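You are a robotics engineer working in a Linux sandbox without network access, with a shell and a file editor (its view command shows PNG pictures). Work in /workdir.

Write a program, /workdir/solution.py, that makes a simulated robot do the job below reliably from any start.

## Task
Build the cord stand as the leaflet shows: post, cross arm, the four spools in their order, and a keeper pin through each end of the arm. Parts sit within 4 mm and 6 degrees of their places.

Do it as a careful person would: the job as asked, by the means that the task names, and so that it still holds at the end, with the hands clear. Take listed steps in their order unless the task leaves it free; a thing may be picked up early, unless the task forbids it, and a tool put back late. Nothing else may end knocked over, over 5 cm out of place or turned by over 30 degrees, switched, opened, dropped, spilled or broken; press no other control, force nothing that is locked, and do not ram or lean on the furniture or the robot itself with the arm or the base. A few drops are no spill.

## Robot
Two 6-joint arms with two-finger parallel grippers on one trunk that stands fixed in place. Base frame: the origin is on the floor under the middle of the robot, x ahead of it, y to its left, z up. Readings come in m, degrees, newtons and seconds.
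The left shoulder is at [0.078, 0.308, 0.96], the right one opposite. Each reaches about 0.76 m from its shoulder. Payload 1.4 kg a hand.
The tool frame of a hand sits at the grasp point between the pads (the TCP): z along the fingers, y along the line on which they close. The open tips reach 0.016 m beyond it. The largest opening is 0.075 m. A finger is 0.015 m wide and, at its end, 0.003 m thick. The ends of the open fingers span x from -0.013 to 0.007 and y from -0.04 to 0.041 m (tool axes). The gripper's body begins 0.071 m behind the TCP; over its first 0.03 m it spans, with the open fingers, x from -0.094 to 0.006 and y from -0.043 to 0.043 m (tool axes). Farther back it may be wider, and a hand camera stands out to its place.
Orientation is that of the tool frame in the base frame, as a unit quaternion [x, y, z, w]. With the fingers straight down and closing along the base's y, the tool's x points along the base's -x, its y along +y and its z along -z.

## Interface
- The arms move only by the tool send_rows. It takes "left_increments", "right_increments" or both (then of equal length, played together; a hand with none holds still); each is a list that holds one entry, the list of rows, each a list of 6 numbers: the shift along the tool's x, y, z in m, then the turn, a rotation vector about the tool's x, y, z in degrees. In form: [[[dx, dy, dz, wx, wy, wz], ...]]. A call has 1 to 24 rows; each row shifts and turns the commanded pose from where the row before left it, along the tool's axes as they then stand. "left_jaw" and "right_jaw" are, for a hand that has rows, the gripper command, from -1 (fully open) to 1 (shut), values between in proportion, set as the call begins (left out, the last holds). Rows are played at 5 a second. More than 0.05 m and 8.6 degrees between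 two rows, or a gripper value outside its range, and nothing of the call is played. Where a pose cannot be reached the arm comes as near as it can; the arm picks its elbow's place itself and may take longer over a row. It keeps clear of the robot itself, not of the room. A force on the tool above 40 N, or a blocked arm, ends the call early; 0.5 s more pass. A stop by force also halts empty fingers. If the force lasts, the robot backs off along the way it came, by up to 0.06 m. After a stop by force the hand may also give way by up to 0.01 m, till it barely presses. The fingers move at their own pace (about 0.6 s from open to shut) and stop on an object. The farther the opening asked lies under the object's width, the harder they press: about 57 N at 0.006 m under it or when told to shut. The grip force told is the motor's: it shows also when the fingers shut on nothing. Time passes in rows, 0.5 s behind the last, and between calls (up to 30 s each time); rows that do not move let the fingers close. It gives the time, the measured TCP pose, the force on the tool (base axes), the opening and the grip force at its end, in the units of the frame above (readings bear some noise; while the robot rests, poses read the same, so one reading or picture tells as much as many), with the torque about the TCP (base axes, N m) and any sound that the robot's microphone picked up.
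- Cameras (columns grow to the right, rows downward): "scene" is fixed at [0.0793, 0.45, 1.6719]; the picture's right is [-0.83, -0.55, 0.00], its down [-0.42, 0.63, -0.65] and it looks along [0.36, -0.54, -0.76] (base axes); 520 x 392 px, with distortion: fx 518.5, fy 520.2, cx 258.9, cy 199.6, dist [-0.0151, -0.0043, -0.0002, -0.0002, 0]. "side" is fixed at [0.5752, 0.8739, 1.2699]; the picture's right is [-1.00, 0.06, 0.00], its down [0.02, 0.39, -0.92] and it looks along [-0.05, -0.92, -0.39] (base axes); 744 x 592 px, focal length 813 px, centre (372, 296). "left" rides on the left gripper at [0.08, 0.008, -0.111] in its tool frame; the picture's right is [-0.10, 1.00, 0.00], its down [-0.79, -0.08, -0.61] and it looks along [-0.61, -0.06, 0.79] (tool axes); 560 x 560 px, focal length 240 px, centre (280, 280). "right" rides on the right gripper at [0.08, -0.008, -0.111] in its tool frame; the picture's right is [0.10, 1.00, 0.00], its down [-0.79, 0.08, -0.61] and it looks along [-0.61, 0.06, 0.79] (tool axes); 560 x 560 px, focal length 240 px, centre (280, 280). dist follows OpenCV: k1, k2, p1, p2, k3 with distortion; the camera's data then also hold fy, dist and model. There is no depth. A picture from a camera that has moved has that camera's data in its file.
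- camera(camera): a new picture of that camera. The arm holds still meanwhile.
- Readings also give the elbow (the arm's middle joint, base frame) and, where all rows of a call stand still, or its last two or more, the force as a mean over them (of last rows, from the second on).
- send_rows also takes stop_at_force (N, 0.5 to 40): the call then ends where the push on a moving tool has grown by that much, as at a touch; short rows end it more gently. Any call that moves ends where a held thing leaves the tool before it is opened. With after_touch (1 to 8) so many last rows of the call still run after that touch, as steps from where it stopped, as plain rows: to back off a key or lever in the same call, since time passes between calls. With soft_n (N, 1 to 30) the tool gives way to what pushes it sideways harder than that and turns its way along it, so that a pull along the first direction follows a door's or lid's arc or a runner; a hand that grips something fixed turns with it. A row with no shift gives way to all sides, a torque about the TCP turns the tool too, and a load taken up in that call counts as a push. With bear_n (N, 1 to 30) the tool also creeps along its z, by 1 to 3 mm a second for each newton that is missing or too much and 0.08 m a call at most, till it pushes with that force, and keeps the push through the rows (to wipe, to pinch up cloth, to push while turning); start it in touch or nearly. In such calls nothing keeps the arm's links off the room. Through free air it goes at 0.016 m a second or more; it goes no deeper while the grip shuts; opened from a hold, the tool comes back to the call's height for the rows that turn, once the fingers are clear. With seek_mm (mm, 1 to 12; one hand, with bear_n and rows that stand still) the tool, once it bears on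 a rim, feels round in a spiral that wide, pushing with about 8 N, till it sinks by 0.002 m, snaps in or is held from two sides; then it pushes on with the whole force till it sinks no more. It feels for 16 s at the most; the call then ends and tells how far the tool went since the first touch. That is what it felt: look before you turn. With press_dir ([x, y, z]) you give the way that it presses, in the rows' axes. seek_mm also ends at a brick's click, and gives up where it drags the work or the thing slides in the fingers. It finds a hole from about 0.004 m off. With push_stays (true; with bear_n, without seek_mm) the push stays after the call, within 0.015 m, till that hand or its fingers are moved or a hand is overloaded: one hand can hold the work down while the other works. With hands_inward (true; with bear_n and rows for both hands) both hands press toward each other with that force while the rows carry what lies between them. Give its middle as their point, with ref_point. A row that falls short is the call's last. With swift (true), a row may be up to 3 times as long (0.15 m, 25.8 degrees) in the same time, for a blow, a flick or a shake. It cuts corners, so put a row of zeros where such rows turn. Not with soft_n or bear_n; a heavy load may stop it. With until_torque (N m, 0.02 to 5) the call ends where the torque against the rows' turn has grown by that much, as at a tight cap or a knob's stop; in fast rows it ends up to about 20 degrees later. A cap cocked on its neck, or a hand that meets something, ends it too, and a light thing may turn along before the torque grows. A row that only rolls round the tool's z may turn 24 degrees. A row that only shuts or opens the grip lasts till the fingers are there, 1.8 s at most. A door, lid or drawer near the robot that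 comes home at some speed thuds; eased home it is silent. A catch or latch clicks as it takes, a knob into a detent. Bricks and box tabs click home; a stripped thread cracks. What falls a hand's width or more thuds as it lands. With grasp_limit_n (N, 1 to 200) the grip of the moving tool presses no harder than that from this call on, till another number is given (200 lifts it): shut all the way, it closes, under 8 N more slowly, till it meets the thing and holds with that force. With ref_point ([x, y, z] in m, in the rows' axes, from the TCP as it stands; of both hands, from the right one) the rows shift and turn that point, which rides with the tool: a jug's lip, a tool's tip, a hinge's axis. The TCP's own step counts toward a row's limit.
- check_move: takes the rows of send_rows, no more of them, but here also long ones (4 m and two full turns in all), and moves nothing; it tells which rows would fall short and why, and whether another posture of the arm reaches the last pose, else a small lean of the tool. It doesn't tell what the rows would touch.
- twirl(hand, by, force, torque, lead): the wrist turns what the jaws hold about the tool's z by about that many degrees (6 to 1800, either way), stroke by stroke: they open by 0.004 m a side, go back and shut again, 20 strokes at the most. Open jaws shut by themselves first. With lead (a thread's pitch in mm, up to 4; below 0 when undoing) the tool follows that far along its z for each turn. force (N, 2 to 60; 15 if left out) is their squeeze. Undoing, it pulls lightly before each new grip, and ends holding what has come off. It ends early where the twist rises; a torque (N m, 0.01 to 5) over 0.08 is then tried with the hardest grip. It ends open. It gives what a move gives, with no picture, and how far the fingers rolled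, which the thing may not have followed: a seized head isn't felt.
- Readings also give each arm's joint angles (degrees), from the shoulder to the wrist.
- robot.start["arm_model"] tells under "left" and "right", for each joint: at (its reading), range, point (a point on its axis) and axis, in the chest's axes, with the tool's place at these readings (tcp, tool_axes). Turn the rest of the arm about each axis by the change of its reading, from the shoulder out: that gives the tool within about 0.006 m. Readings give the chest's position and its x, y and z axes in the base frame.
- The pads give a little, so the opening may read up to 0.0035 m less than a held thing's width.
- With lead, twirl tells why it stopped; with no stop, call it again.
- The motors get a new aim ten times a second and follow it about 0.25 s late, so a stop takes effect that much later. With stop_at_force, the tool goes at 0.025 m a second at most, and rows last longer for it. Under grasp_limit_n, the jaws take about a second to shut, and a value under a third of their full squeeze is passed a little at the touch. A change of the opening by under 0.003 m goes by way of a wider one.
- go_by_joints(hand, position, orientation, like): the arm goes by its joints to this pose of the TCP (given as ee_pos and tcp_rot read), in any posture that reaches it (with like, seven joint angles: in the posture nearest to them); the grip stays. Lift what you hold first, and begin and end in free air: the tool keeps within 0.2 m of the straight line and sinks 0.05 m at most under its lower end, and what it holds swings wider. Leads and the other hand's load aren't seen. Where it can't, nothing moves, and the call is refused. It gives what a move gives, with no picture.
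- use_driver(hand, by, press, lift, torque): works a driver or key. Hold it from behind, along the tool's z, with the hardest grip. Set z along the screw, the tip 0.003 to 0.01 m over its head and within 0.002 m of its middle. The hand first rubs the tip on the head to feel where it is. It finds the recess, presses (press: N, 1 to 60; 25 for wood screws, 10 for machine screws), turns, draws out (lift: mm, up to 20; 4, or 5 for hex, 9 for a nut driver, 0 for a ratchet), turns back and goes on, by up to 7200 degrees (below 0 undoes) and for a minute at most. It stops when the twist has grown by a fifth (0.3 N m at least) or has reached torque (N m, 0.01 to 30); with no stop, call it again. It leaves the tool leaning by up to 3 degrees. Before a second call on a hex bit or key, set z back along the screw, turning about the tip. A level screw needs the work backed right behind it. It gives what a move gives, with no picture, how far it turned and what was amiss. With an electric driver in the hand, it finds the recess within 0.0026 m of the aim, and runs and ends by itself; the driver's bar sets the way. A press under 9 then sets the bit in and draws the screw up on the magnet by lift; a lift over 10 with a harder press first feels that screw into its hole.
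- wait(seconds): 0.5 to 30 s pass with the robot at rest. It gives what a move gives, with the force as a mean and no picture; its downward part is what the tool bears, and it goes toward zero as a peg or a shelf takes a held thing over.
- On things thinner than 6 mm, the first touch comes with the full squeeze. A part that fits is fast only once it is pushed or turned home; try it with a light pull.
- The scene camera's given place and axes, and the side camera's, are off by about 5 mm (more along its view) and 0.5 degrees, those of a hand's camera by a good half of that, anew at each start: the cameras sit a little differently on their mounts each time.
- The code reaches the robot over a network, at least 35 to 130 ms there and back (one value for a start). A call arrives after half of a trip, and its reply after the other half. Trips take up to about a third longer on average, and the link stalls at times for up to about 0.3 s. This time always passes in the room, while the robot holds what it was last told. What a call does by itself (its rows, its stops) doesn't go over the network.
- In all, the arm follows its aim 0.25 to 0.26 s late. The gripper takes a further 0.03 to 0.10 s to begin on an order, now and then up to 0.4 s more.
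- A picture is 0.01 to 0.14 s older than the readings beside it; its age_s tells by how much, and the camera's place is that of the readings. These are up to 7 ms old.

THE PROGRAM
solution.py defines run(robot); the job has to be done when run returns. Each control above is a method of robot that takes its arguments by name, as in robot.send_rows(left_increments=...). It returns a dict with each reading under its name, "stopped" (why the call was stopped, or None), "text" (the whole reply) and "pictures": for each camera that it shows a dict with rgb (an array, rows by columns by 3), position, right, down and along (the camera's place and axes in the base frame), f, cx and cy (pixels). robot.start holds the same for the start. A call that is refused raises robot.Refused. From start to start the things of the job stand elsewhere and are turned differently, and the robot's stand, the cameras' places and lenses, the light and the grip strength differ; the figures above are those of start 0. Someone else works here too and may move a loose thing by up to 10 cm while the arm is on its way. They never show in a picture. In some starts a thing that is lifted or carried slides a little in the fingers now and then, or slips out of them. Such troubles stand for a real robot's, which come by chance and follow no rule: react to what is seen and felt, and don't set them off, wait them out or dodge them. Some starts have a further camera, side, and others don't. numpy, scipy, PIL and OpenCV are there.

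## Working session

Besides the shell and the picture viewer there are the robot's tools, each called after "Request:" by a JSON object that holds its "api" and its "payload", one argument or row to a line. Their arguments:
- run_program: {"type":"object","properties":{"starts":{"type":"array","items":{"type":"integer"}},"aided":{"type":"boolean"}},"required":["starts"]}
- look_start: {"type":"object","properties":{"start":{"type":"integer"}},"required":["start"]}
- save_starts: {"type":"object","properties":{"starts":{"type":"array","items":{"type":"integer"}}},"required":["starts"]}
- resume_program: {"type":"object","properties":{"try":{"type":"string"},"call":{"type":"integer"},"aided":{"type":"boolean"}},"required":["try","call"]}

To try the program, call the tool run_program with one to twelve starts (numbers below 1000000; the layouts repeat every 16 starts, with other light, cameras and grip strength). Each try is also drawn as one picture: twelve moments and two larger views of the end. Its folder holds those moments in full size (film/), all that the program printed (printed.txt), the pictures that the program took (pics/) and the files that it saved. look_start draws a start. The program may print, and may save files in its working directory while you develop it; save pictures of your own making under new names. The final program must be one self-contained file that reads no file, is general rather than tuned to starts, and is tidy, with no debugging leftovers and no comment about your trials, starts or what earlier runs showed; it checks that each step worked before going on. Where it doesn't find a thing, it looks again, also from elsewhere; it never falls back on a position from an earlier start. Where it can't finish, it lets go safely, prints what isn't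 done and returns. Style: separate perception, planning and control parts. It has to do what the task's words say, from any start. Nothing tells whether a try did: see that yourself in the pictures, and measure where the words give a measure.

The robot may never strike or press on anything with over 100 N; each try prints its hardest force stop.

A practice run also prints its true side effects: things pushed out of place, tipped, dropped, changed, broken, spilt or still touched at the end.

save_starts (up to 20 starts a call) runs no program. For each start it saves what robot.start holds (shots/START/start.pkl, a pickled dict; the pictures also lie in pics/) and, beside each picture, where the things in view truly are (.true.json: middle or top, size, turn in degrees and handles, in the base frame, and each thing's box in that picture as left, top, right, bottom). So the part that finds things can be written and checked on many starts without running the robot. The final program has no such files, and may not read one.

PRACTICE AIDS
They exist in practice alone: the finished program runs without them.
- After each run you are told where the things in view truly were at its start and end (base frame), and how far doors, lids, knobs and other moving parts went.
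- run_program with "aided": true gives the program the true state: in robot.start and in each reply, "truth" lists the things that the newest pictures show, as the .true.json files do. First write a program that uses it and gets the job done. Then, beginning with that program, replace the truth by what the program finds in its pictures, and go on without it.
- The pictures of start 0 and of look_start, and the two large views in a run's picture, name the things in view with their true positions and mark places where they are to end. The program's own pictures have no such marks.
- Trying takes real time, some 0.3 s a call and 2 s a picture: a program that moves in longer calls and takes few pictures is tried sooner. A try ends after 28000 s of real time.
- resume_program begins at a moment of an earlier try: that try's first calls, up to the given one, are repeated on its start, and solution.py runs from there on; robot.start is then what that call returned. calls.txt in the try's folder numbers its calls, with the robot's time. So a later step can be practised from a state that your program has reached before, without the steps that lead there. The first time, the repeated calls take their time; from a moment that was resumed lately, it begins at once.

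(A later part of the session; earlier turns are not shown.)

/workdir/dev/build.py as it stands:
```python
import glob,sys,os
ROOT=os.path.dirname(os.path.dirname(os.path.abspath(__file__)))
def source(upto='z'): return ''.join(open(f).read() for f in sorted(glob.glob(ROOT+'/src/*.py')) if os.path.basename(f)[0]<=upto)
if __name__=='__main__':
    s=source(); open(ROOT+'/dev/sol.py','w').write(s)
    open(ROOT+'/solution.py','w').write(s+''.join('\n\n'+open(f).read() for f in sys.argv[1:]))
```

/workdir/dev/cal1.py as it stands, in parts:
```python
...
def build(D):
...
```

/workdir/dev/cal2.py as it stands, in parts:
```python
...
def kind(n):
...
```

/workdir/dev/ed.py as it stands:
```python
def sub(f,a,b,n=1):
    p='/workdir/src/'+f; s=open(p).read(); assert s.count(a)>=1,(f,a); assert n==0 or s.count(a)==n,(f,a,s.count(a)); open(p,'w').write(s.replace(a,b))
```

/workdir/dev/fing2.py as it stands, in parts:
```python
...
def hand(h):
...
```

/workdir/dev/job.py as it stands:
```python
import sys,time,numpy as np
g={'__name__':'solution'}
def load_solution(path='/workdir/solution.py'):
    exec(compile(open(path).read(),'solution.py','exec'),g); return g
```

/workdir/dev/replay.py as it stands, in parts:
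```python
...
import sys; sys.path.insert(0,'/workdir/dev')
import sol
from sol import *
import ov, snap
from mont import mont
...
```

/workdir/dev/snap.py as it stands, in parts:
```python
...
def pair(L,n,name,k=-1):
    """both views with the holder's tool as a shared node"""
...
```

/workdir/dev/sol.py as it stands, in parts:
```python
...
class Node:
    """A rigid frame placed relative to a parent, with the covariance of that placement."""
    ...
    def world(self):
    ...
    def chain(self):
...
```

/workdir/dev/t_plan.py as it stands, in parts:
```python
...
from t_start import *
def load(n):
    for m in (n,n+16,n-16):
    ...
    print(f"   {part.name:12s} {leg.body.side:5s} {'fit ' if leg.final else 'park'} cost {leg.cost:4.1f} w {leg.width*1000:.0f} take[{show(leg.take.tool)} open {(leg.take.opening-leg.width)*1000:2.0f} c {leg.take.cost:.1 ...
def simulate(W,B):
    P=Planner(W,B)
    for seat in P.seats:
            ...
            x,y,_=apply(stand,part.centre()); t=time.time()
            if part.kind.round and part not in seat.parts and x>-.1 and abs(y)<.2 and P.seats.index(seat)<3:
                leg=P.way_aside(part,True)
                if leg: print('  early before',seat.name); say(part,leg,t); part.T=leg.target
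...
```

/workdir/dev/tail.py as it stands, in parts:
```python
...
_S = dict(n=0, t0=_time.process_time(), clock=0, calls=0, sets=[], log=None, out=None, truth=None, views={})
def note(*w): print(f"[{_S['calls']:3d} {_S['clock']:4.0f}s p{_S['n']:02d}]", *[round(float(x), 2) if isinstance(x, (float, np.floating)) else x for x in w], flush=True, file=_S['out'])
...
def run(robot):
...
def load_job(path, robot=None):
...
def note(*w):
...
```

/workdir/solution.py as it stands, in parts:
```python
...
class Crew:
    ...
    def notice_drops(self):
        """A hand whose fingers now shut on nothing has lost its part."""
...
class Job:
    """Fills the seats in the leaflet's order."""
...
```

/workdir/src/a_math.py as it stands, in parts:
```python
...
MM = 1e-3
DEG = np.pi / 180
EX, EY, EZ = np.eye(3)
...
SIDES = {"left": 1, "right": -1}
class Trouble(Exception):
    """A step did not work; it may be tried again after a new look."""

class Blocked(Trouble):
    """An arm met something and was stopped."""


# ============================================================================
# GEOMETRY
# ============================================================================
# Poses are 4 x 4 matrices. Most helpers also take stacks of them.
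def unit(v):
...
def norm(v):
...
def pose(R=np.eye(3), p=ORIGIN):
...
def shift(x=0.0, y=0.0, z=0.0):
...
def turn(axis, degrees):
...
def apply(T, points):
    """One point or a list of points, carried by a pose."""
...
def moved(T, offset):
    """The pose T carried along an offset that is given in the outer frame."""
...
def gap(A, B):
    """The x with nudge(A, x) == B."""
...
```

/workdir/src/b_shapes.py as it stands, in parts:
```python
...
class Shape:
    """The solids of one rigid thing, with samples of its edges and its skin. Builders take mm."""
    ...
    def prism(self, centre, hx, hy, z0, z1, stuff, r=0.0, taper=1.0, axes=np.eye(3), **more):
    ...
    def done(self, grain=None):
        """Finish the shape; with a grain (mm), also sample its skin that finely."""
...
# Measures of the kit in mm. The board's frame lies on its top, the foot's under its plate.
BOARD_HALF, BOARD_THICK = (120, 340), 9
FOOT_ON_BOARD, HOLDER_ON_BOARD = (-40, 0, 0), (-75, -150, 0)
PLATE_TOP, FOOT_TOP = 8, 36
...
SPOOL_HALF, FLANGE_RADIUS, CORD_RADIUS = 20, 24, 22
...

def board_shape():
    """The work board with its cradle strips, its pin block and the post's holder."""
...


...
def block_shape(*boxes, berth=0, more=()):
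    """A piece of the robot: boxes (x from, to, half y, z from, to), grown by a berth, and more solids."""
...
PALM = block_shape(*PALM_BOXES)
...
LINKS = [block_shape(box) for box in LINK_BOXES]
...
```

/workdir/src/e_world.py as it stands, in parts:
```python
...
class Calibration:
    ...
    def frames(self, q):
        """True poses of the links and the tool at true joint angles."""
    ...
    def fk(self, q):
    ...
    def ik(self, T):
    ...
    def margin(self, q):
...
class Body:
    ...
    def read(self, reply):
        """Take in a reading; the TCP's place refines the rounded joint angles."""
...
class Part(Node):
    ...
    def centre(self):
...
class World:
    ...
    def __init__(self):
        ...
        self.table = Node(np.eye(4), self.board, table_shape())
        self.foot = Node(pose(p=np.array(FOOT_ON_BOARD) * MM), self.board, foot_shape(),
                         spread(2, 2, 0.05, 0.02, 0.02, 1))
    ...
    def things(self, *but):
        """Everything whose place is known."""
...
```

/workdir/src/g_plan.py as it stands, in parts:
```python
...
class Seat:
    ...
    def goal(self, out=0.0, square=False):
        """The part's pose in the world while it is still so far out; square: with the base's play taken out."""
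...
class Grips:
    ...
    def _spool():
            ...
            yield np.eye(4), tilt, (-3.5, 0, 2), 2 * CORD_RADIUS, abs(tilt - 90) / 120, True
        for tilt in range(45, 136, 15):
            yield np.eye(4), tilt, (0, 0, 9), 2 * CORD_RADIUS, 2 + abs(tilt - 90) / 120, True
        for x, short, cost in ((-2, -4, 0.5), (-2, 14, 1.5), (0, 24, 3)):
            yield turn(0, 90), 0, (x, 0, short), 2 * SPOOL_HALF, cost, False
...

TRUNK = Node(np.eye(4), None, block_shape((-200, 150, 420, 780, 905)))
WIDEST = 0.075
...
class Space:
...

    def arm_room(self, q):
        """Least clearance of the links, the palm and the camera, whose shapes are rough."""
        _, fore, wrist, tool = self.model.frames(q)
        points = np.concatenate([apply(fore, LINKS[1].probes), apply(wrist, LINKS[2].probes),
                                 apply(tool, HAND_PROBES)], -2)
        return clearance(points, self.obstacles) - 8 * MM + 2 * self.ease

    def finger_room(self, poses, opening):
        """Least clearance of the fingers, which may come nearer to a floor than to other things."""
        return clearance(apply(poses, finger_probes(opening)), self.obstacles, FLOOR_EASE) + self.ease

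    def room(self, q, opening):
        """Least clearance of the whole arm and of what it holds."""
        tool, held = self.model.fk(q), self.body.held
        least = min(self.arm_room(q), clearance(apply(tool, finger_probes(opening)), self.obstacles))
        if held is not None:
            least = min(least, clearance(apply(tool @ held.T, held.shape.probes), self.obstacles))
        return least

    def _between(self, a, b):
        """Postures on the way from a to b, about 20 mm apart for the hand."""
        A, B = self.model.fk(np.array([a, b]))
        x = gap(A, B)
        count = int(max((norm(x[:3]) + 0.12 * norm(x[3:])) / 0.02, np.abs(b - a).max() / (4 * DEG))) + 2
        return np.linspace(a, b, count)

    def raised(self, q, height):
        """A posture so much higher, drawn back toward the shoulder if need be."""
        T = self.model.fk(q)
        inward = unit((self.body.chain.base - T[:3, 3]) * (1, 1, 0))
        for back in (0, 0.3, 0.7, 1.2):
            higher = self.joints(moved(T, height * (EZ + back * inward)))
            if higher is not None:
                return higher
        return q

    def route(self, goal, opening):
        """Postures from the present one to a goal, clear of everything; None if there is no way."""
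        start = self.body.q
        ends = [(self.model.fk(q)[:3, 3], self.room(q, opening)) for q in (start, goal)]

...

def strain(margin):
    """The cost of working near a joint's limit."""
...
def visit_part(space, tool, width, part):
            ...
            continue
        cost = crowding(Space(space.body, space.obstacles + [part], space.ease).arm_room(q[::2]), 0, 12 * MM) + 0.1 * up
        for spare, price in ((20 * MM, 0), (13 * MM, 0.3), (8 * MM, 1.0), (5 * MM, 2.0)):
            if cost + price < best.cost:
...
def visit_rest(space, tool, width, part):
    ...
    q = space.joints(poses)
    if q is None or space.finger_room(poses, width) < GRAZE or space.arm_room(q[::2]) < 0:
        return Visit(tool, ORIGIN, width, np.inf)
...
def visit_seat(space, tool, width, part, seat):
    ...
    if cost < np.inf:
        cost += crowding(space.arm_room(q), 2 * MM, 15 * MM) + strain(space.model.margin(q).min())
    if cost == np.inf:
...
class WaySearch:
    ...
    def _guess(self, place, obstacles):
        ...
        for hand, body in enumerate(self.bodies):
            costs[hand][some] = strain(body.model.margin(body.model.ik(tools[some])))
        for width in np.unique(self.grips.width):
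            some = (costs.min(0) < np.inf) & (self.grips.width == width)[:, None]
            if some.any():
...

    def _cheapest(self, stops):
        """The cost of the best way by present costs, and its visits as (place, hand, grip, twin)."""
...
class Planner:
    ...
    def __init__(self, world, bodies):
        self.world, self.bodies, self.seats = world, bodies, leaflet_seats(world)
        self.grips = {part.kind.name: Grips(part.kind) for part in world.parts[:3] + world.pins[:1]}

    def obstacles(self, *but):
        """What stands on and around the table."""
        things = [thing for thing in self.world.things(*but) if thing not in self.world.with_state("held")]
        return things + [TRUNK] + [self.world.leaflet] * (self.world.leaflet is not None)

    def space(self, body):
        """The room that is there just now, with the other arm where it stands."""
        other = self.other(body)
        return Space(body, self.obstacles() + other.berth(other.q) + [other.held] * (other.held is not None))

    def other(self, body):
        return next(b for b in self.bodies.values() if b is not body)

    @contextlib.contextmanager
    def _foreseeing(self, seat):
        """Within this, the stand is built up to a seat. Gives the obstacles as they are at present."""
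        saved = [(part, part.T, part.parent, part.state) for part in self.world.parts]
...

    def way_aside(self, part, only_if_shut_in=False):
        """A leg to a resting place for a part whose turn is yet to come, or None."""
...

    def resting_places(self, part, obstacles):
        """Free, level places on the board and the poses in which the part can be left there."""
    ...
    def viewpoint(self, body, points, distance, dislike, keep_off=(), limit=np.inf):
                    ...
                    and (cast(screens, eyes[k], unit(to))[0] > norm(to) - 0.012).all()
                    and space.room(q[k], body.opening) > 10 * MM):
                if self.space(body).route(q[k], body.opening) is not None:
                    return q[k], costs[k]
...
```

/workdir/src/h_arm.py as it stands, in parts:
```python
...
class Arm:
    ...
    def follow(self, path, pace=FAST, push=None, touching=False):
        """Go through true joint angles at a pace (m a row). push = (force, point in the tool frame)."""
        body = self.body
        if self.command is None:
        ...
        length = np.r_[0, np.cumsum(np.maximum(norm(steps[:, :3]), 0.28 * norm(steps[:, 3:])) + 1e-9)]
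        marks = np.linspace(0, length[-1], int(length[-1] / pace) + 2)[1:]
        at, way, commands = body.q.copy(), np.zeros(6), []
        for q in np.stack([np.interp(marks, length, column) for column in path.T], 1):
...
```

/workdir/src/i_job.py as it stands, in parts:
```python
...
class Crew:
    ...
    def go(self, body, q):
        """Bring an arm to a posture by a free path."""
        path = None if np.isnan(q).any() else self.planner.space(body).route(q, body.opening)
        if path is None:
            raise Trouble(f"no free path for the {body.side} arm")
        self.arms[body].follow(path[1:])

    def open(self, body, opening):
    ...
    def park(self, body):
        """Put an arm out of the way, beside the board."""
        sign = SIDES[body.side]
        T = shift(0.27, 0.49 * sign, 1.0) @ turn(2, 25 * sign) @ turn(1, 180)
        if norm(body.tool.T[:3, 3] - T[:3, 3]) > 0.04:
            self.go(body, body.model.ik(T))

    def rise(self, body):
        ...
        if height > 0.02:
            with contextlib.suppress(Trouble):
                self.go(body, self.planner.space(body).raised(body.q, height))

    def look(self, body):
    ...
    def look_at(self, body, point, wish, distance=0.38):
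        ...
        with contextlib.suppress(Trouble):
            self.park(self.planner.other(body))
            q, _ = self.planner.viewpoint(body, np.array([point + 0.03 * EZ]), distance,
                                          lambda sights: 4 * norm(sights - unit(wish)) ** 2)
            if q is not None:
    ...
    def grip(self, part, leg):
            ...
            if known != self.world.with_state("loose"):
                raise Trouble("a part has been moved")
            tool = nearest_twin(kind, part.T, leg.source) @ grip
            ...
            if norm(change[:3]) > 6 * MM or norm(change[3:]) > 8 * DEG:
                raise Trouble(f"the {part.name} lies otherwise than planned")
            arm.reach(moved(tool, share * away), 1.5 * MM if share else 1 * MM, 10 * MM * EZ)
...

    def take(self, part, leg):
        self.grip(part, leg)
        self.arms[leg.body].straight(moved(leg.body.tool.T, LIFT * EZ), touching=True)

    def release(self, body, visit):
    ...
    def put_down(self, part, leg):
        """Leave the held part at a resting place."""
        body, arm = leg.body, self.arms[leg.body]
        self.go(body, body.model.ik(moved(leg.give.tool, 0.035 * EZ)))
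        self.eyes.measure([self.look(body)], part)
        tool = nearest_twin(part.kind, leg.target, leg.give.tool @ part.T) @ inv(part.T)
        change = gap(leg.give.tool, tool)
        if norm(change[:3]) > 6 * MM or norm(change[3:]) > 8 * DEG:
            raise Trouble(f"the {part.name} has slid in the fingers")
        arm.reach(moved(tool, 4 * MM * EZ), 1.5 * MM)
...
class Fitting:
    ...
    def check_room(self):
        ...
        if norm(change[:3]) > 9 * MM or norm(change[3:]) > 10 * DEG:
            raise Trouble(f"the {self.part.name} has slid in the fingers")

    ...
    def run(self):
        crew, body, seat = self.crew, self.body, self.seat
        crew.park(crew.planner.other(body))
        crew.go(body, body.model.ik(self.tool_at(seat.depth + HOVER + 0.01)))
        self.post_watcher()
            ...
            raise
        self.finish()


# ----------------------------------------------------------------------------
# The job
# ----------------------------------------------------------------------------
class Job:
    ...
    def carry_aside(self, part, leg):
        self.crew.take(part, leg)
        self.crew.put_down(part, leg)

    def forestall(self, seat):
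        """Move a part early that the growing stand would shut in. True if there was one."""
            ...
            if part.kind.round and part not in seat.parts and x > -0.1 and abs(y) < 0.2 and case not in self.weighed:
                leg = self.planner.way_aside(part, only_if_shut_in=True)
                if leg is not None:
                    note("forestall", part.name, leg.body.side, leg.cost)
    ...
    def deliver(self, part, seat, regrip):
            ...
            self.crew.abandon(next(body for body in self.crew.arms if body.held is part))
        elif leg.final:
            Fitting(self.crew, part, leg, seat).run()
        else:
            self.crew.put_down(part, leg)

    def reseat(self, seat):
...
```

```bash
cd /workdir; rm -rf src_old2; cp -r src src_old2; cd dev; python - <<'EOF'
from ed import sub
sub('a_math.py','''class Blocked(Trouble):
    """An arm met something and was stopped."""
''','''class Blocked(Trouble):
    """An arm met something and was stopped."""


class Changed(Trouble):
    """Things no longer stand as they did when the step was planned."""
''')
sub('b_shapes.py','''BOARD_HALF, BOARD_THICK = (120, 340), 9
''','''BOARD_HALF, BOARD_THICK, BOARD_TO_WALL = (120, 340), 9, 660
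''')
sub('b_shapes.py','''def board_shape():''','''def wall_shape():
    """The wall at the table's right end."""
    shape = Shape(10)
    shape.prism((-BOARD_TO_WALL - 200) * EY, 1000, 200, -700, 1000, ANY, edges=False)
    return shape.done()


def board_shape():''')
sub('e_world.py','''        self.foot = Node(pose(p=np.array(FOOT_ON_BOARD)''','''        self.wall = Node(np.eye(4), self.board, wall_shape())
        self.foot = Node(pose(p=np.array(FOOT_ON_BOARD)''')
sub('g_plan.py','''block_shape((-200, 150, 420, 780, 905)))''','''block_shape((-200, 163, 420, 780, 918)))''')
sub('g_plan.py','''        for tilt in range(45, 136, 15):
            yield np.eye(4), tilt, (0, 0, 9), 2 * CORD_RADIUS, 2 + abs(tilt - 90) / 120, True
''','''        for tilt, (short, cost) in itertools.product(range(45, 136, 15), ((9, 2), (15.5, 6))):
            yield np.eye(4), tilt, (0, 0, short), 2 * CORD_RADIUS, cost + abs(tilt - 90) / 120, short < 10
''')
s=open('/workdir/src/g_plan.py').read()
a=s.index('    def arm_room(self, q):'); b=s.index('def strain(margin):')
new='''    def arm_room(self, q):
        """For each posture, the least clearance of the links, the palm and the camera, whose shapes are rough."""
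        _, fore, wrist, tool = self.model.frames(q)
        points = np.concatenate([apply(fore, LINKS[1].probes), apply(wrist, LINKS[2].probes),
                                 apply(tool, HAND_PROBES)], -2)
        return clearances(points, self.obstacles) - 8 * MM + 2 * self.ease

    def finger_room(self, poses, opening):
        """Least clearance of the fingers, which may come nearer to a floor than to other things."""
        return clearance(apply(poses, finger_probes(opening)), self.obstacles, FLOOR_EASE) + self.ease

    def room(self, q):
        """For each posture, the least clearance of the whole arm and of what it holds."""
        points, held = finger_probes(self.body.opening), self.body.held
        if held is not None:
            points = np.vstack([points, apply(held.T, held.shape.probes)])
        return np.minimum(self.arm_room(q), clearances(apply(self.model.fk(q), points), self.obstacles))

    def raised(self, q, height):
        """A posture so much higher, drawn back toward the shoulder if need be."""
        T = self.model.fk(q)
        inward = unit((self.body.chain.base - T[:3, 3]) * (1, 1, 0))
        for back in (0, 0.3, 0.7, 1.2):
            higher = self.joints(moved(T, height * (EZ + back * inward)))
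            if higher is not None:
                return higher
        return q


class PathSearch:
    """Free paths from an arm's present posture to a goal. Near both ends, less room will do."""

    LEVERS = np.array([0.35, 0.45, 0.35, 0.25, 0.18, 0.1])

    def __init__(self, space, goal):
        self.space, self.model, self.ends = space, space.model, np.array([space.body.q, goal])
        self.places, self.rooms = self.model.fk(self.ends)[:, :3, 3], space.room(self.ends)
        self.margin, self.widening = min(self.model.margin(self.ends[0]) - 0.1 * DEG, 0), 0.12

    def _between(self, a, b):
        """Postures on the way from a to b, about 15 mm apart for the hand."""
        x = gap(*self.model.fk(np.array([a, b])))
        count = int(max((norm(x[:3]) + 0.12 * norm(x[3:])) / 0.015, np.abs(b - a).max() / (4 * DEG))) + 2
        return np.linspace(a, b, count)

    def _advance(self, a, b):
        """The posture b if the way there from a is free, else one well before the obstacle."""
        path = self._between(a, b)
        for k in range(1, len(path), 6):
            some = path[k:k + 6]
            away = norm(self.model.fk(some)[:, None, :3, 3] - self.places)
            need = np.minimum((self.rooms - 2 * MM + self.widening * away).min(1), 12 * MM)
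            barred = (self.model.margin(some) < self.margin) | (self.space.room(some) < need)
            if barred.any():
                return path[max(k + barred.argmax() - 2, 0)]
        return b

    def _free(self, a, b):
        return self._advance(a, b) is b

    def _through(self, stops):
        return np.vstack([self._between(a, b)[1:] for a, b in zip(stops, stops[1:])])

    def overhead(self):
        """Postures that lead up, across and down, no higher than need be; None if that doesn't work."""
        rises = [[(height, top) for height in (0, 0.04, 0.09, 0.15, 0.22)
                  if self._free(end, top := self.space.raised(end, height))] for end in self.ends]
        for (_, first), (_, last) in sorted(itertools.product(*rises), key=lambda pair: pair[0][0] + pair[1][0]):
            if self._free(first, last):
                return self._through([self.ends[0], first, last, self.ends[1]])
        return None

    def _grow(self, tree, aim):
        """Extend a tree, a list of branches, toward a posture; returns the branch that gets nearest."""
        branch = min(tree, key=lambda branch: norm((branch[-1] - aim) * self.LEVERS))
        reached = self._advance(branch[-1], aim)
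        if norm(reached - branch[-1]) > 0:
            tree.append(branch := branch + [reached])
        return branch

    def roundabout(self):
        """Postures found by growing random trees from both ends until they meet; None if they don't."""
        random, trees, self.widening = np.random.default_rng(2), [[[end]] for end in self.ends], 0.06
        for k in range(600):
            own, other = trees[k % 2], trees[1 - k % 2]
            step = random.normal(0, random.choice((0.015, 0.04, 0.08)), 6) / self.LEVERS
            branch = self._grow(own, own[random.integers(len(own))][-1] + step)
            meeting = self._grow(other, branch[-1])
            if meeting[-1] is branch[-1]:
                rest = (branch + meeting[-2::-1])[::-1 if k % 2 else 1]
                stops = [rest.pop(0)]
                while rest:
                    skip = next((n for n in range(len(rest) - 1, 0, -1) if self._free(stops[-1], rest[n])), 0)
                    stops, rest = stops + [rest[skip]], rest[skip + 1:]
                return self._through(stops)
        return None


'''
open('/workdir/src/g_plan.py','w').write(s[:a]+new+s[b:])
sub('g_plan.py','''        cost = crowding(Space(space.body, space.obstacles + [part], space.ease).arm_room(q[::2]), 0, 12 * MM) + 0.1 * up
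''','''        room = Space(space.body, space.obstacles + [part], space.ease).arm_room(q[::2]).min()
        cost = crowding(room, 0, 12 * MM) + 0.1 * up
''')
sub('g_plan.py','space.arm_room(q[::2]) < 0:','space.arm_room(q[::2]).min() < 0:')
sub('g_plan.py','crowding(space.arm_room(q), 2 * MM','crowding(space.arm_room(q).min(), 2 * MM')
sub('g_plan.py','''            costs[hand][some] = strain(body.model.margin(body.model.ik(tools[some])))
''','''            costs[hand][some] = strain(body.model.margin(body.model.ik(tools[some])))
            costs[hand] += self.planner.wariness(body, tools)
''')
sub('g_plan.py','''        self.grips = {part.kind.name: Grips(part.kind) for part in world.parts[:3] + world.pins[:1]}
''','''        self.grips = {part.kind.name: Grips(part.kind) for part in world.parts[:3] + world.pins[:1]}
        self.setbacks = {body: [] for body in bodies.values()}

    @contextlib.contextmanager
    def trying(self, body, visit):
        """If something goes wrong within this, the visit and those like it cost more from then on."""
        try:
            yield
        except Trouble as trouble:
            self.setbacks[body] += [visit.tool] * (not isinstance(trouble, Changed))
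            raise

    def wariness(self, body, tools):
        """The cost of tool poses for being like those at which something went wrong."""
        return sum(2.5 * np.exp(-(norm(tools[..., 3] - T[:, 3]) / 0.03) ** 2
                                - ((tools - T)[..., :3] ** 2).sum((-1, -2)) / 2 / (25 * DEG) ** 2)
                   for T in self.setbacks[body])
''')
sub('g_plan.py','''        return things + [TRUNK] + [self''','''        return things + [TRUNK, self.world.wall] + [self''')
sub('g_plan.py','''    def other(self, body):''','''    def path(self, body, goal):
        """Postures that lead an arm to a goal, clear of everything; None if there is no way."""
        if np.isnan(goal).any():
            return None
        search = PathSearch(self.space(body), goal)
        path = search.overhead()
        note("   roundabout") if path is None else None
        return search.roundabout() if path is None else path

    def parking(self, body):
        """The tool's pose for an arm that is out of the way, beside the board."""
        sign, wall = SIDES[body.side], self.world.board.T[1, 3] - BOARD_TO_WALL * MM
        return shift(0.28, max(0.49 * sign, wall + 0.17), 1.0) @ turn(2, 15 * sign) @ turn(1, 180)

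    def other(self, body):''')
sub('g_plan.py','''                    and space.room(q[k], body.opening) > 10 * MM):
                if self.space(body).route(q[k], body.opening) is not None:''','''                    and space.room(q[k]) > 10 * MM):
                if PathSearch(self.space(body), q[k]).overhead() is not None:''')
sub('h_arm.py','''        marks = np.linspace(0, length[-1], int(length[-1] / pace) + 2)[1:]
''','''        along = np.linspace(0, length[-1], 200)
        rows = np.cumsum(along[1] / np.minimum(pace, self.SLOW + 0.4 * np.minimum(along, along[::-1])))
        marks = np.interp(np.linspace(0, rows[-1], int(rows[-1]) + 2)[1:], rows, along)
''')
sub('h_arm.py','''        """Go through true joint angles at a pace (m a row). push = (force, point in the tool frame)."""
''','''        """Go through true joint angles at a pace (m a row), slowly near both ends.

        push is a force and the point of the tool frame at which the hand is to exert it.
        """
''')
sub('i_job.py','''        path = None if np.isnan(q).any() else self.planner.space(body).route(q, body.opening)
        if path is None:
            raise Trouble(f"no free path for the {body.side} arm")
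        self.arms[body].follow(path[1:])
''','''        path = self.planner.path(body, q)
        if path is None:
            raise Trouble(f"no free path for the {body.side} arm")
        self.arms[body].follow(path)
''')
sub('i_job.py','''        """Put an arm out of the way, beside the board."""
        sign = SIDES[body.side]
        T = shift(0.27, 0.49 * sign, 1.0) @ turn(2, 25 * sign) @ turn(1, 180)
        if norm(body.tool.T[:3, 3] - T[:3, 3]) > 0.04:
            self.go(body, body.model.ik(T))
''','''        T = self.planner.parking(body)
        if norm(body.tool.T[:3, 3] - T[:3, 3]) > 0.04:
            self.go(body, body.model.ik(T))

    def make_way(self, body):
        """Park the other arm; if this one bars its path, this one goes first."""
        try:
            self.park(self.planner.other(body))
        except Trouble:
            self.park(body)
            self.park(self.planner.other(body))
''')
sub('i_job.py','''        with contextlib.suppress(Trouble):
            self.park(self.planner.other(body))
            q, _''','''        with contextlib.suppress(Trouble):
            self.make_way(body)
            q, _''')
sub('i_job.py','''        self.park(self.planner.other(body))
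        self.go(body, body.model.ik(moved(tool, away)))
''','''        self.make_way(body)
        self.open(body, min(body.opening, leg.take.opening))
        self.go(body, body.model.ik(moved(tool, away)))
''')
sub('i_job.py','raise Trouble("a part has been moved")','raise Changed("a part has been moved")')
sub('i_job.py','raise Trouble(f"the {part.name} lies otherwise','raise Changed(f"the {part.name} lies otherwise')
sub('i_job.py','raise Trouble(f"the {part.name} has slid','raise Changed(f"the {part.name} has slid')
sub('i_job.py','raise Trouble(f"the {self.part.name} has slid','raise Changed(f"the {self.part.name} has slid')
sub('i_job.py','''    def take(self, part, leg):
        self.grip(part, leg)
''','''    def take(self, part, leg):
        with self.planner.trying(leg.body, leg.take):
            self.grip(part, leg)
''')
sub('i_job.py','''        body, arm = leg.body, self.arms[leg.body]
        self.go(body, body.model.ik(moved(leg.give.tool, 0.035 * EZ)))
''','''        body, arm = leg.body, self.arms[leg.body]
        self.make_way(body)
        self.go(body, body.model.ik(moved(leg.give.tool, 0.035 * EZ)))
''')
sub('i_job.py','''        crew.park(crew.planner.other(body))
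''','''        crew.make_way(body)
''')
sub('i_job.py','''            raise
        self.finish()
''','''            raise
        self.finish()
        with contextlib.suppress(Trouble):
            crew.make_way(body)
''')
sub('i_job.py','''        self.crew.take(part, leg)
        self.crew.put_down(part, leg)
''','''        self.crew.take(part, leg)
        with self.planner.trying(leg.body, leg.give):
            self.crew.put_down(part, leg)
''')
sub('i_job.py','''        elif leg.final:
            Fitting(self.crew, part, leg, seat).run()
        else:
            self.crew.put_down(part, leg)
''','''            return
        with self.planner.trying(leg.body, leg.give):
            if leg.final:
                Fitting(self.crew, part, leg, seat).run()
            else:
                self.crew.put_down(part, leg)
''')
EOF
cd ..; python dev/build.py dev/tail.py; cat >> dev/job.py <<'EOF'
def upgrade(J):
    """Bring an older dump up to the present code."""
    W,P=J.world,J.planner
    W.wall=g['Node'](np.eye(4),W.board,g['wall_shape']())
    P.grips={p.kind.name:g['Grips'](p.kind) for p in W.parts[:3]+W.pins[:1]}
    if not hasattr(P,'setbacks'): P.setbacks={b:[] for b in P.bodies.values()}
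    return J
EOF
cat > dev/t_route2.py <<'EOF'
from job import *
globals().update({k:v for k,v in load_solution().items() if k!='__name__'})
def tryit(P,b,goal):
    t=time.time(); S=PathSearch(P.space(b),goal); p=S.overhead(); print('overhead',p is not None and len(p),round(time.time()-t,1))
    t=time.time(); p=S.roundabout(); print('round',p is not None and len(p),round(time.time()-t,1))
    if p is not None: print((S.space.room(p)/MM).round(0), b.model.fk(p)[::4,:3,3].T/MM)
J=upgrade(load_job('/workdir/v/play_012_start52/job_174_t.pkl')); P=J.planner; seat=P.seats[4]; leg=P.way(seat.parts[0],seat); b=leg.body
tryit(P,b,b.model.ik(moved(leg.take.tool,leg.take.away))); b.opening=leg.take.opening; tryit(P,b,b.model.ik(moved(leg.take.tool,leg.take.away)))
J=upgrade(load_job('/workdir/v/play_012_start58/job_289_t.pkl')); P=J.planner; b=P.bodies['left']
tryit(P,b,b.model.ik(P.parking(b))); b=P.bodies['right']; q=b.model.ik(P.parking(b)); print(q/DEG,clearances(np.concatenate([apply(T,S.probes) for T,S in zip(b.model.frames(q)[1:],(LINKS[1],LINKS[2],PALM))])[None],[J.world.wall],1,.2)); tryit(P,b,q)
J=upgrade(load_job('/workdir/v/play_012_start48/job_271_t.pkl')); P=J.planner; W=J.world; part=W.spools[3]; part.state='loose'
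t=time.time(); leg=P.way(part,P.seats[5]); print(leg and (leg.cost,leg.take.cost,leg.width,leg.take.tool[:3,2],leg.body.model.ik(leg.take.tool)/DEG),time.time()-t)
J=upgrade(load_job('/workdir/v/play_012_start62/job_19_t.pkl')); P=J.planner; W=J.world
for part in W.pins:
  for k in range(3):
    t=time.time(); leg=P.way_aside(part); print(part.centre()/MM,leg and (leg.body.side,leg.cost,leg.take.cost,leg.width,leg.take.tool[:3,2],leg.body.model.ik(leg.take.tool)/DEG),time.time()-t)
    if leg: P.setbacks[leg.body].append(leg.take.tool)
EOF
cd dev; python t_route2.py
```

```text
overhead False 0.1
round 72 0.6
[17. 17. 17. 17. 17. 17. 17. 17. 17. 17. 17. 17. 17. 17. 17. 17. 17. 17. 17. 17. 17. 17. 17. 17. 17. 17. 17. 17. 17. 17. 17. 17. 17. 17. 17. 17. 17. 17. 17. 17. 17. 17. 17. 17. 17. 17. 17. 17. 17.
 17. 17. 17. 17. 17. 17. 17. 17. 17. 17. 17. 17. 17. 17. 17. 17. 17. 17. 17. 17. 14. 10. 10.] [[ 352.1  370.3  385.3  396.3  402.7  414.6  433.9  450.5  464.7  476.7  486.8  495.3  502.5  508.5  513.2  478.5  439.6  397.3]
 [  57.    70.2   88.5  111.4  138.4  158.   169.   181.5  194.9  209.2  224.1  239.7  256.2  273.9  293.1  259.2  229.8  205.4]
 [ 944.7  983.7 1023.4 1063.4 1103.2 1102.8 1063.6 1025.7  989.7  956.   925.2  897.4  873.1  852.2  834.8  835.7  835.9  835.4]]
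overhead False 0.2
round 76 0.5
[17. 17. 17. 17. 17. 17. 17. 17. 17. 17. 17. 17. 17. 17. 17. 17. 17. 17. 17. 17. 17. 17. 17. 17. 17. 17. 17. 17. 17. 17. 17. 17. 17. 17. 17. 17. 17. 17. 17. 17. 17. 17. 17. 17. 17. 17. 17. 17. 17.
 17. 17. 17. 17. 17. 17. 17. 17. 17. 17. 17. 17. 17. 17. 17. 17. 17. 17. 17. 17. 17. 17. 17. 17. 17. 17. 17.] [[ 352.3  372.9  392.7  411.3  428.   442.2  453.4  477.6  496.6  509.9  517.4  519.2  515.6  507.3  495.   479.8  453.4  421.8  388.8]
 [  51.4   41.7   36.    34.8   37.9   45.6   57.5   75.8   97.7  122.1  147.8  173.9  199.3  223.1  244.6  263.4  248.3  224.8  204.2]
 [ 942.3  973.1 1007.1 1044.  1083.3 1124.5 1167.  1128.1 1089.1 1050.6 1013.4  978.2  945.6  916.4  890.9  869.6  854.1  843.3  836.7]]
overhead False 0.1
round 56 0.2
[17. 17. 17. 17. 17. 17. 17. 17. 17. 17. 17. 17. 17. 17. 17. 17. 17. 17. 17. 17. 17. 17. 17. 17. 17. 17. 17. 17. 17. 17. 17. 17. 17. 17. 17. 17. 17. 17. 17. 17. 17. 17. 17. 17. 17. 17. 17. 17. 17.
 17. 17. 17. 17. 17. 17. 17.] [[425.8 422.  413.6 400.6 383.2 387.9 409.8 420.5 420.3 410.1 391.6 366.6 337.  304.8]
 [155.9 195.7 235.  273.2 309.6 331.9 347.7 369.4 394.2 419.5 443.  463.  478.1 487.3]
 [914.7 920.9 926.7 931.9 936.5 926.6 906.4 892.8 887.  889.5 900.4 919.  944.1 974.5]]
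[-24.5   8.1  93.3  79.2  90.5  -9.3] [0.1]
overhead 61 0.1
round 59 0.1
[17. 17. 17. 17. 17. 17. 17. 17. 17. 17. 17. 17. 17. 17. 17. 17. 17. 17. 17. 17. 17. 17. 17. 17. 17. 17. 17. 17. 17. 17. 17. 17. 17. 17. 17. 17. 17. 17. 17. 17. 17. 17. 17. 17. 17. 17. 17. 17. 17.
 17. 17. 17. 17. 17. 17. 17. 17. 17. 17.] [[ 440.2  457.6  469.1  474.8  475.   470.2  460.9  447.5  430.8  411.2  389.5  366.2  341.9  317.1  292.3]
 [  73.    25.7  -21.8  -68.8 -114.6 -158.4 -199.7 -238.1 -273.1 -304.6 -332.3 -356.3 -376.5 -393.1 -406.3]
 [1043.4 1034.7 1026.8 1019.6 1013.4 1008.  1003.5 1000.   997.4  995.7  994.9  994.8  995.5  996.9  998.8]]
(np.float64(12.051331800267006), np.float64(2.0873402465253146), np.float64(0.044), array([ 0.9, -0. , -0.5]), array([-3.2, 84.8, 42.5, -6.4, 89.4, 87. ])) 1.4333043098449707
[ 332.2 -182.7  761.7] ('right', np.float64(11.838733002233834), np.float64(5.017610998041323), np.float64(0.0037), array([ 0.3,  0.4, -0.9]), array([ 16.5,  12.1, 151.5,  -7.9,  69. , -57.4])) 6.750380039215088
[ 332.2 -182.7  761.7] ('right', np.float64(13.1862168167808), np.float64(6.008617182946002), np.float64(0.0037), array([ 0.3,  0.4, -0.9]), array([ -2.7,  23.1, 154.9, -14. ,  62.4, 102.8])) 8.093850135803223
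[ 332.2 -182.7  761.7] ('right', np.float64(13.405441287631978), np.float64(4.90589807473458), np.float64(0.0037), array([ 0.3,  0.7, -0.6]), array([  2.5,  17.9, 157.7, -22.9,  45.1, -66.5])) 6.858750104904175
[345.7 -91.1 761.6] ('right', np.float64(12.140331512639055), np.float64(5.324463958155354), np.float64(0.0037), array([ 0.7, -0.2, -0.7]), array([ 51.7,  27.9, 135.8, -10.8, 132.7,  39.9])) 5.977340459823608
[345.7 -91.1 761.6] ('right', np.float64(12.956541243803523), np.float64(5.726860959977651), np.float64(0.0037), array([-0.5,  0.2, -0.8]), array([22.7, 65.2, 66.6, 73.8, 68.3, 18.8])) 7.333637237548828
[345.7 -91.1 761.6] ('right', np.float64(14.64058103511412), np.float64(5.324463958155354), np.float64(0.0037), array([ 0.7, -0.2, -0.7]), array([ 51.7,  27.9, 135.8, -10.8, 132.7,  39.9])) 8.19192099571228
```

```bash
cd /workdir/dev; python - <<'EOF'
from ed import sub
s=open('/workdir/src/g_plan.py').read()
a=s.index('    def way_aside(self'); b=s.index('    def resting_places(self')
new='''    def seat_for(self, part):
        return next(seat for seat in self.seats if part in seat.parts and seat.tenant() is None)

    def way_aside(self, part):
        """A leg to a resting place for a part whose turn is yet to come, or None."""
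        seat = self.seat_for(part)
        with self._foreseeing(seat) as present:
            now = [node for thing, node in present.items() if thing is not part]
            return WaySearch(self, part, seat, now, self.obstacles(part)).first_leg((1, 2))

    def best_moved_before(self, part, seat):
        """Whether a part is hard to take in its turn, and easier before this seat is filled than ever after."""
        own, costs = self.seat_for(part), []
        for stage in reversed(self.seats[self.seats.index(seat):self.seats.index(own) + 1]):
            with self._foreseeing(stage):
                costs.append(WaySearch(self, part, own, *[self.obstacles(part)] * 2).cost_to_take())
            if costs[0] < 3.2:
                return False
        note("   ease", part.name, np.array(costs))
        return costs[-1] < min(costs[0] - 1.5, min(costs[:-1], default=0) - 0.2)

'''
open('/workdir/src/g_plan.py','w').write(s[:a]+new+s[b:])
sub('g_plan.py','''    def _cheapest(self, stops):''','''    def cost_to_take(self):
        """The least cost of taking the part from where it lies, whatever is to follow."""
        while True:
            costs = self.costs[0] + self.grips.cost[:, None]
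            key = (0, *np.unravel_index(costs.argmin(), costs.shape))
            if key in self.visits or costs.min() == np.inf:
                return costs.min()
            self._work_out(*key)

    def _cheapest(self, stops):''')
sub('i_job.py','''                leg = self.planner.way_aside(part, only_if_shut_in=True)
''','''                leg = self.planner.way_aside(part) if self.planner.best_moved_before(part, seat) else None
''')
s=open('t_plan.py').read()
s=s.replace("and P.seats.index(seat)<3:",":").replace("leg=P.way_aside(part,True)","leg=P.way_aside(part) if P.best_moved_before(part,seat) else None")
s=s.replace("def load(n):","import sol\nsol.note=lambda *w: print('      ',*[np.round(x,1) if isinstance(x,np.ndarray) else x for x in w])\ndef load(n):").replace("simulate(W,B)\n","t0=time.time(); simulate(W,B); print('   total %.0fs'%(time.time()-t0))\n")
s=s.replace("def t0=time.time(); simulate(W,B); print('   total %.0fs'%(time.time()-t0))","def simulate(W,B)")
open('t_plan.py','w').write(s)
EOF
cd ..; tail -3 dev/t_plan.py; python dev/build.py dev/tail.py; python dev/t_plan.py 0 1 2 3 4 5 6 7 8 9 > v/p1.txt 2>&1 & cd /workdir; sleep 1; python dev/t_plan.py 10 11 12 13 14 15 > v/p2.txt 2>&1; wait; cat v/p1.txt v/p2.txt
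```

```text
if __name__=='__main__':
  for n in map(int,sys.argv[1:]):
    W,B=load(n); print('layout',n,W.board.T[:2,3]); t0=time.time(); simulate(W,B); print('   total %.0fs'%(time.time()-t0))
layout 0 [ 0.53 -0.07]
          ease green spool [4.1 3.8 3.8 3.5 4.  4. ]
          ease green spool [4.1 3.8 3.8 3.5 4. ]
          ease green spool [4.1 3.8 3.8 3.5]
          ease green spool [4.1 3.8 3.8]
   black spool  left  fit  cost  2.6 w 44 take[tilt  41 az  -79 open 13 c 0.3] give[tilt  73 az  -32 open 20 c 0.0] 0.2s
          ease green spool [4.1 3.8]
   green spool  right fit  cost  4.8 w 44 take[tilt  40 az  -12 open  8 c 1.8] give[tilt  60 az    0 open 20 c 0.0] 0.8s
   keeper pin   right fit  cost  4.6 w 13 take[tilt  36 az   66 open 20 c 0.0] give[tilt  60 az  -30 open  5 c 3.8] 2.5s
   total 11s
layout 1 [ 0.47 -0.03]
   keeper pin   right fit  cost  6.3 w 13 take[tilt  26 az  133 open  8 c 1.2] give[tilt  60 az  -10 open  5 c 4.3] 4.1s
   total 17s
layout 2 [0.47 0.03]
   total 8s
layout 3 [0.42 0.03]
   keeper pin   right fit  cost  5.1 w 13 take[tilt  33 az   79 open 20 c 0.0] give[tilt  60 az  120 open 20 c 3.9] 4.1s
   total 11s
layout 4 [0.42 0.03]
          ease keeper pin [5.6 5.6 4.7 4.7 4.7 0.2 1.5]
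          ease keeper pin [5.6 5.6 4.7 4.7 4.7 0.2]
  early before cross arm
   keeper pin   right park cost  3.6 w 13 take[tilt   1 az   13 open 20 c 0.0] give[tilt   0 az  135 open 20 c 0.0] 4.0s
   blue spool   left  fit  cost  2.7 w 44 take[tilt  22 az  -44 open  8 c 2.7] give[tilt  41 az  -15 open 20 c 0.0] 0.8s
   total 15s
layout 5 [ 0.47 -0.12]
          ease keeper pin [inf inf inf inf inf 0.2 0.3]
          ease keeper pin [inf inf inf inf inf 0.2]
  early before cross arm
   keeper pin   right park cost  4.3 w 13 take[tilt   2 az   24 open 20 c 0.0] give[tilt   0 az  -90 open 20 c 0.0] 5.4s
   keeper pin   right fit  cost  4.0 w 13 take[tilt  40 az   90 open 20 c 0.0] give[tilt  50 az  -30 open  5 c 2.9] 3.3s
   total 16s
layout 6 [ 0.42 -0.03]
   red spool    right park cost  3.5 w 40 take[tilt   0 az  -34 open 20 c 0.0] give[tilt  30 az  120 open 20 c 0.0] 1.2s
   keeper pin   right park cost  6.3 w 13 take[tilt  46 az   45 open  8 c 1.4] give[tilt  50 az   90 open 20 c 0.5] 3.7s
   total 15s
layout 7 [0.53 0.03]
   keeper pin   right fit  cost  7.1 w 13 take[tilt  11 az  151 open 20 c 0.0] give[tilt  80 az   -0 open  5 c 6.3] 4.1s
   total 8s
layout 8 [0.42 0.03]
   keeper pin   right park cost  4.2 w 13 take[tilt  31 az  104 open 20 c 0.0] give[tilt  30 az   90 open 20 c 0.0] 2.9s
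   total 11s
layout 9 [0.42 0.07]
   total 8s
layout 10 [0.53 0.07]
          ease keeper pin [4.6 4.6 4.6 4.6 4.6 2.8 5.4]
          ease keeper pin [4.6 4.6 4.6 4.6 4.6 2.8]
  early before cross arm
   keeper pin   right park cost  6.2 w 13 take[tilt   2 az -179 open 20 c 1.8] give[tilt   0 az  -90 open 20 c 0.0] 12.4s
   blue spool   left  park cost  4.5 w 44 take[tilt  41 az  -11 open 20 c 0.0] give[tilt  40 az  -50 open 20 c 0.0] 1.7s
   keeper pin   right park cost 10.1 w 4 take[tilt  51 az   40 open 20 c 0.0] give[tilt  50 az   60 open 20 c 0.0] 5.6s
   keeper pin   left  fit  cost  3.1 w 13 take[tilt  30 az -120 open  8 c 2.5] give[tilt  60 az  -70 open 20 c 0.1] 1.0s
   total 40s
layout 11 [ 0.53 -0.07]
   total 8s
layout 12 [0.42 0.07]
          ease keeper pin [7.6 7.6 7.5 7.5 7.5 4.6 inf]
          ease keeper pin [7.6 7.6 7.5 7.5 7.5 4.6]
  early before cross arm
   keeper pin   right park cost  8.0 w 13 take[tilt  24 az  -62 open  8 c 4.3] give[tilt  20 az  -60 open 20 c 0.0] 9.2s
   keeper pin   right park cost  4.3 w 13 take[tilt   0 az  102 open 20 c 0.0] give[tilt   0 az  120 open 20 c 0.0] 3.0s
   total 21s
layout 13 [ 0.47 -0.03]
   keeper pin   right park cost  6.4 w 4 take[tilt  25 az   71 open 20 c 0.1] give[tilt  20 az   30 open 20 c 0.0] 9.5s
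   keeper pin   right park cost 11.4 w 4 take[tilt   9 az   89 open  8 c 1.6] give[tilt  14 az  -15 open  8 c 2.2] 9.9s
   total 30s
layout 14 [0.42 0.03]
          ease keeper pin [ inf  inf  inf  inf 10.8  3.8  7.8]
          ease keeper pin [ inf  inf  inf  inf 10.8  3.8]
  early before cross arm
   keeper pin   right park cost  7.2 w 4 take[tilt  23 az  -29 open  8 c 1.2] give[tilt  20 az  -60 open 20 c 0.0] 9.0s
   keeper pin   right park cost 10.2 w 13 take[tilt  19 az   75 open  8 c 4.6] give[tilt  20 az  120 open 20 c 0.0] 4.5s
   total 25s
layout 15 [ 0.42 -0.12]
          ease keeper pin [inf inf inf inf inf 4.5 4.7]
          ease keeper pin [inf inf inf inf inf 4.5]
  early before cross arm
   keeper pin   right park cost  8.4 w 13 take[tilt  11 az -179 open  5 c 4.0] give[tilt  10 az   90 open 20 c 0.0] 5.3s
   keeper pin   right fit  cost  4.5 w 13 take[tilt  28 az  -97 open 20 c 0.0] give[tilt  60 az  -30 open  5 c 3.7] 4.0s
   total 13s
```

```bash
cd /workdir; cat > dev/resume.py <<'EOF'
def _init3(s, robot):
    J = load_job(RESUME, robot); s.__dict__ = J.__dict__; W, P = s.world, s.planner
    W.wall = Node(np.eye(4), W.board, wall_shape()); P.grips = {p.kind.name: Grips(p.kind) for p in W.parts[:3] + W.pins[:1]}
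    if not hasattr(P, 'setbacks'): P.setbacks = {b: [] for b in P.bodies.values()}
    for a in s.crew.arms.values(): a.command = None
    s.crew.survey = lambda: s.crew.notice_drops(); _S['job'] = s
    global dump_job
    dump_job = lambda tag: None
Job.__init__ = _init3
EOF
cat > dev/mkresume.sh <<'EOF'
cd /workdir; python dev/build.py dev/tail.py dev/resume.py; echo "RESUME = '$1'" >> solution.py
EOF
sh dev/mkresume.sh /workdir/v/play_012_start48/job_271_t.pkl; sed -n 265,275p runs/012_start48/calls.txt | cut -c1-200
```

```text
265 523.0 s send_rows
266 525.6 s send_rows
267 528.4 s send_rows
268 529.2 s go_by_joints
269 530.5 s send_rows
270 530.6 s camera
271 530.8 s camera
272 531.6 s camera
273 531.8 s camera
274 532.5 s camera
275 532.7 s camera
```

Request:
{"api": "resume_program", "payload": {
  "try": "012_start48",
  "call": 271
}}

```text
start 48: the program ran to its end; ended at 848 s after 158 calls; force stops 0; side effects: none; picture: runs/013_start48/film.png
truly, at the start (base frame, m): stand post middle [0.45, -0.225, 0.811], turned -90.0 degrees; cross arm middle [0.635, -0.197, 0.768], turned -179.0 degrees; black cord spool middle [0.591, 0.049, 0.773], turned 60.0 degrees; red cord spool middle [0.392, 0.108, 0.768], turned 19.0 degrees; green cord spool middle [0.694, -0.068, 0.764], turned -98.0 degrees; blue cord spool middle [0.505, 0.204, 0.773], turned -49.0 degrees; keeper pin middle [0.504, -0.272, 0.756], turned 132.0 degrees; keeper pin middle [0.512, -0.405, 0.756], turned 158.0 degrees; stand foot middle [0.485, -0.075, 0.767], turned -90.0 degrees; blue work board middle [0.525, -0.075, 0.756], turned -90.0 degrees
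truly, at the end (base frame, m): stand post middle [0.485, -0.075, 0.819], turned -90.0 degrees; cross arm middle [0.485, -0.074, 0.881], turned -90.0 degrees; black cord spool middle [0.485, -0.037, 0.887], turned 90.0 degrees; red cord spool middle [0.485, -0.111, 0.887], turned 90.0 degrees; green cord spool middle [0.486, 0.004, 0.887], turned -90.0 degrees; blue cord spool middle [0.485, -0.151, 0.887], turned -90.0 degrees; keeper pin middle [0.486, 0.037, 0.891], turned 132.0 degrees; keeper pin middle [0.485, -0.185, 0.891], turned 160.0 degrees
The cord stand is built.
```

```bash
cd /workdir; grep -E "TROUBLE|RESULT|fetch|deliver|text|REFUSED|forestall|FOOT|ANCHOR|END|watcher|jaws|audit|askew|roundabout|entered" runs/013_start48/notes.txt | cut -c1-200; python dev/build.py dev/tail.py; tail -2 solution.py
```

```text
[  2    0s p02] RESULT post [ 0.  -0.   0.  -0.1  0.  -0.1]
[  2    0s p02] RESULT cross arm [ 0.3 -0.4  0.6  0.6  0.  -0.4]
[  2    0s p02] RESULT red spool [-2.  -0.1  0.3 -0.6 -0.4  0. ]
[  2    0s p02] RESULT black spool [ 1.4 -0.1  0.4  0.6  0.2  0. ]
[  2    0s p02] RESULT blue spool [-1.8  0.1  0.8  0.3  0.3  0. ]
[  2    0s p02] fetch green spool right False 12.4 width 44.0 2.39 0.0
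[ 17  561s p04]    jaws right 41.8
[ 18  564s p04] deliver green spool ('right', True, np.float64(0.0))
[ 24  586s p04] watcher True True
[ 34  595s p10] entered [ 1.8 56.9] [-0.1 -0.6 -0.5]
[ 53  621s p18] RESULT green spool [ 1.1  0.6  0.9  0.3  0.1 -0. ]
[ 53  621s p18] fetch keeper pin right True 1.64 width 12.8 0.05 0.28
[ 68  656s p20]    jaws right 11.4
[ 69  659s p20] deliver keeper pin ('right', True, np.float64(0.6))
[ 72  672s p20] watcher True True
[ 78  678s p24] entered [ 1.  12.2] [-0.6  0.1  0.3]
[ 87  692s p28] RESULT right keeper pin [ 0.2 -1.3  0.4  1.7  0.7  0. ]
[ 87  692s p28] fetch keeper pin right False 8.83 width 3.7 0.01 0.0
[ 99  718s p30]    jaws right 2.7
[100  721s p30] deliver keeper pin ('right', np.False_, np.float64(4.8))
[108  741s p32] fetch keeper pin left True 4.45 width 12.8 3.7 0.0
[113  761s p33] TROUBLE a part has been moved
[116  764s p35] fetch keeper pin left True 1.89 width 12.8 0.0 1.19
[125  781s p37]    jaws left 11.4
[126  783s p37] deliver keeper pin ('left', True, np.float64(0.3))
[130  797s p37] watcher True True
[141  810s p41] entered [ 0.2 13.7] [-0.1  0.1 -0.3]
[150  824s p45] RESULT left keeper pin [ 0.1 -0.2  0.2  1.5  0.2  0. ]
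[157  843s p47] audit cross arm 0.88 [ 0.2  0.2  0.5  0.1 -0.1 -0.3]
[157  843s p47] audit red spool 0.94 [-1.4  0.4 -0.   0.2  0.3 -0. ]
[157  843s p47] audit black spool 0.91 [ 1.4  0.4  0.3 -0.   0.1 -0. ]
[157  843s p47] audit blue spool 0.87 [-1.1  0.4  0.   0.1 -0.   0. ]
[157  843s p47] audit green spool 0.91 [1.2 0.6 1.1 0.3 0.5 0. ]
[157  843s p47] audit keeper pin 0.87 [ 1.  -0.1 -0.1  0.3  1.1  0. ]
[157  843s p47] audit keeper pin 0.84 [ 0.4 -0.6  0.4  1.   0.6  0. ]
[157  843s p47] askew [ 0.4  0.1  0.5  0.1  0.  -0.4]
[158  848s p47] END cpu 39.44
    if w[0] == 'TROUBLE' and _S.get('troubles', 0) < 4 and _S.get('lasttrouble') != str(w[1]):
        _S['troubles'] = _S.get('troubles', 0) + 1; _S['lasttrouble'] = str(w[1]); dump_job('t')
```

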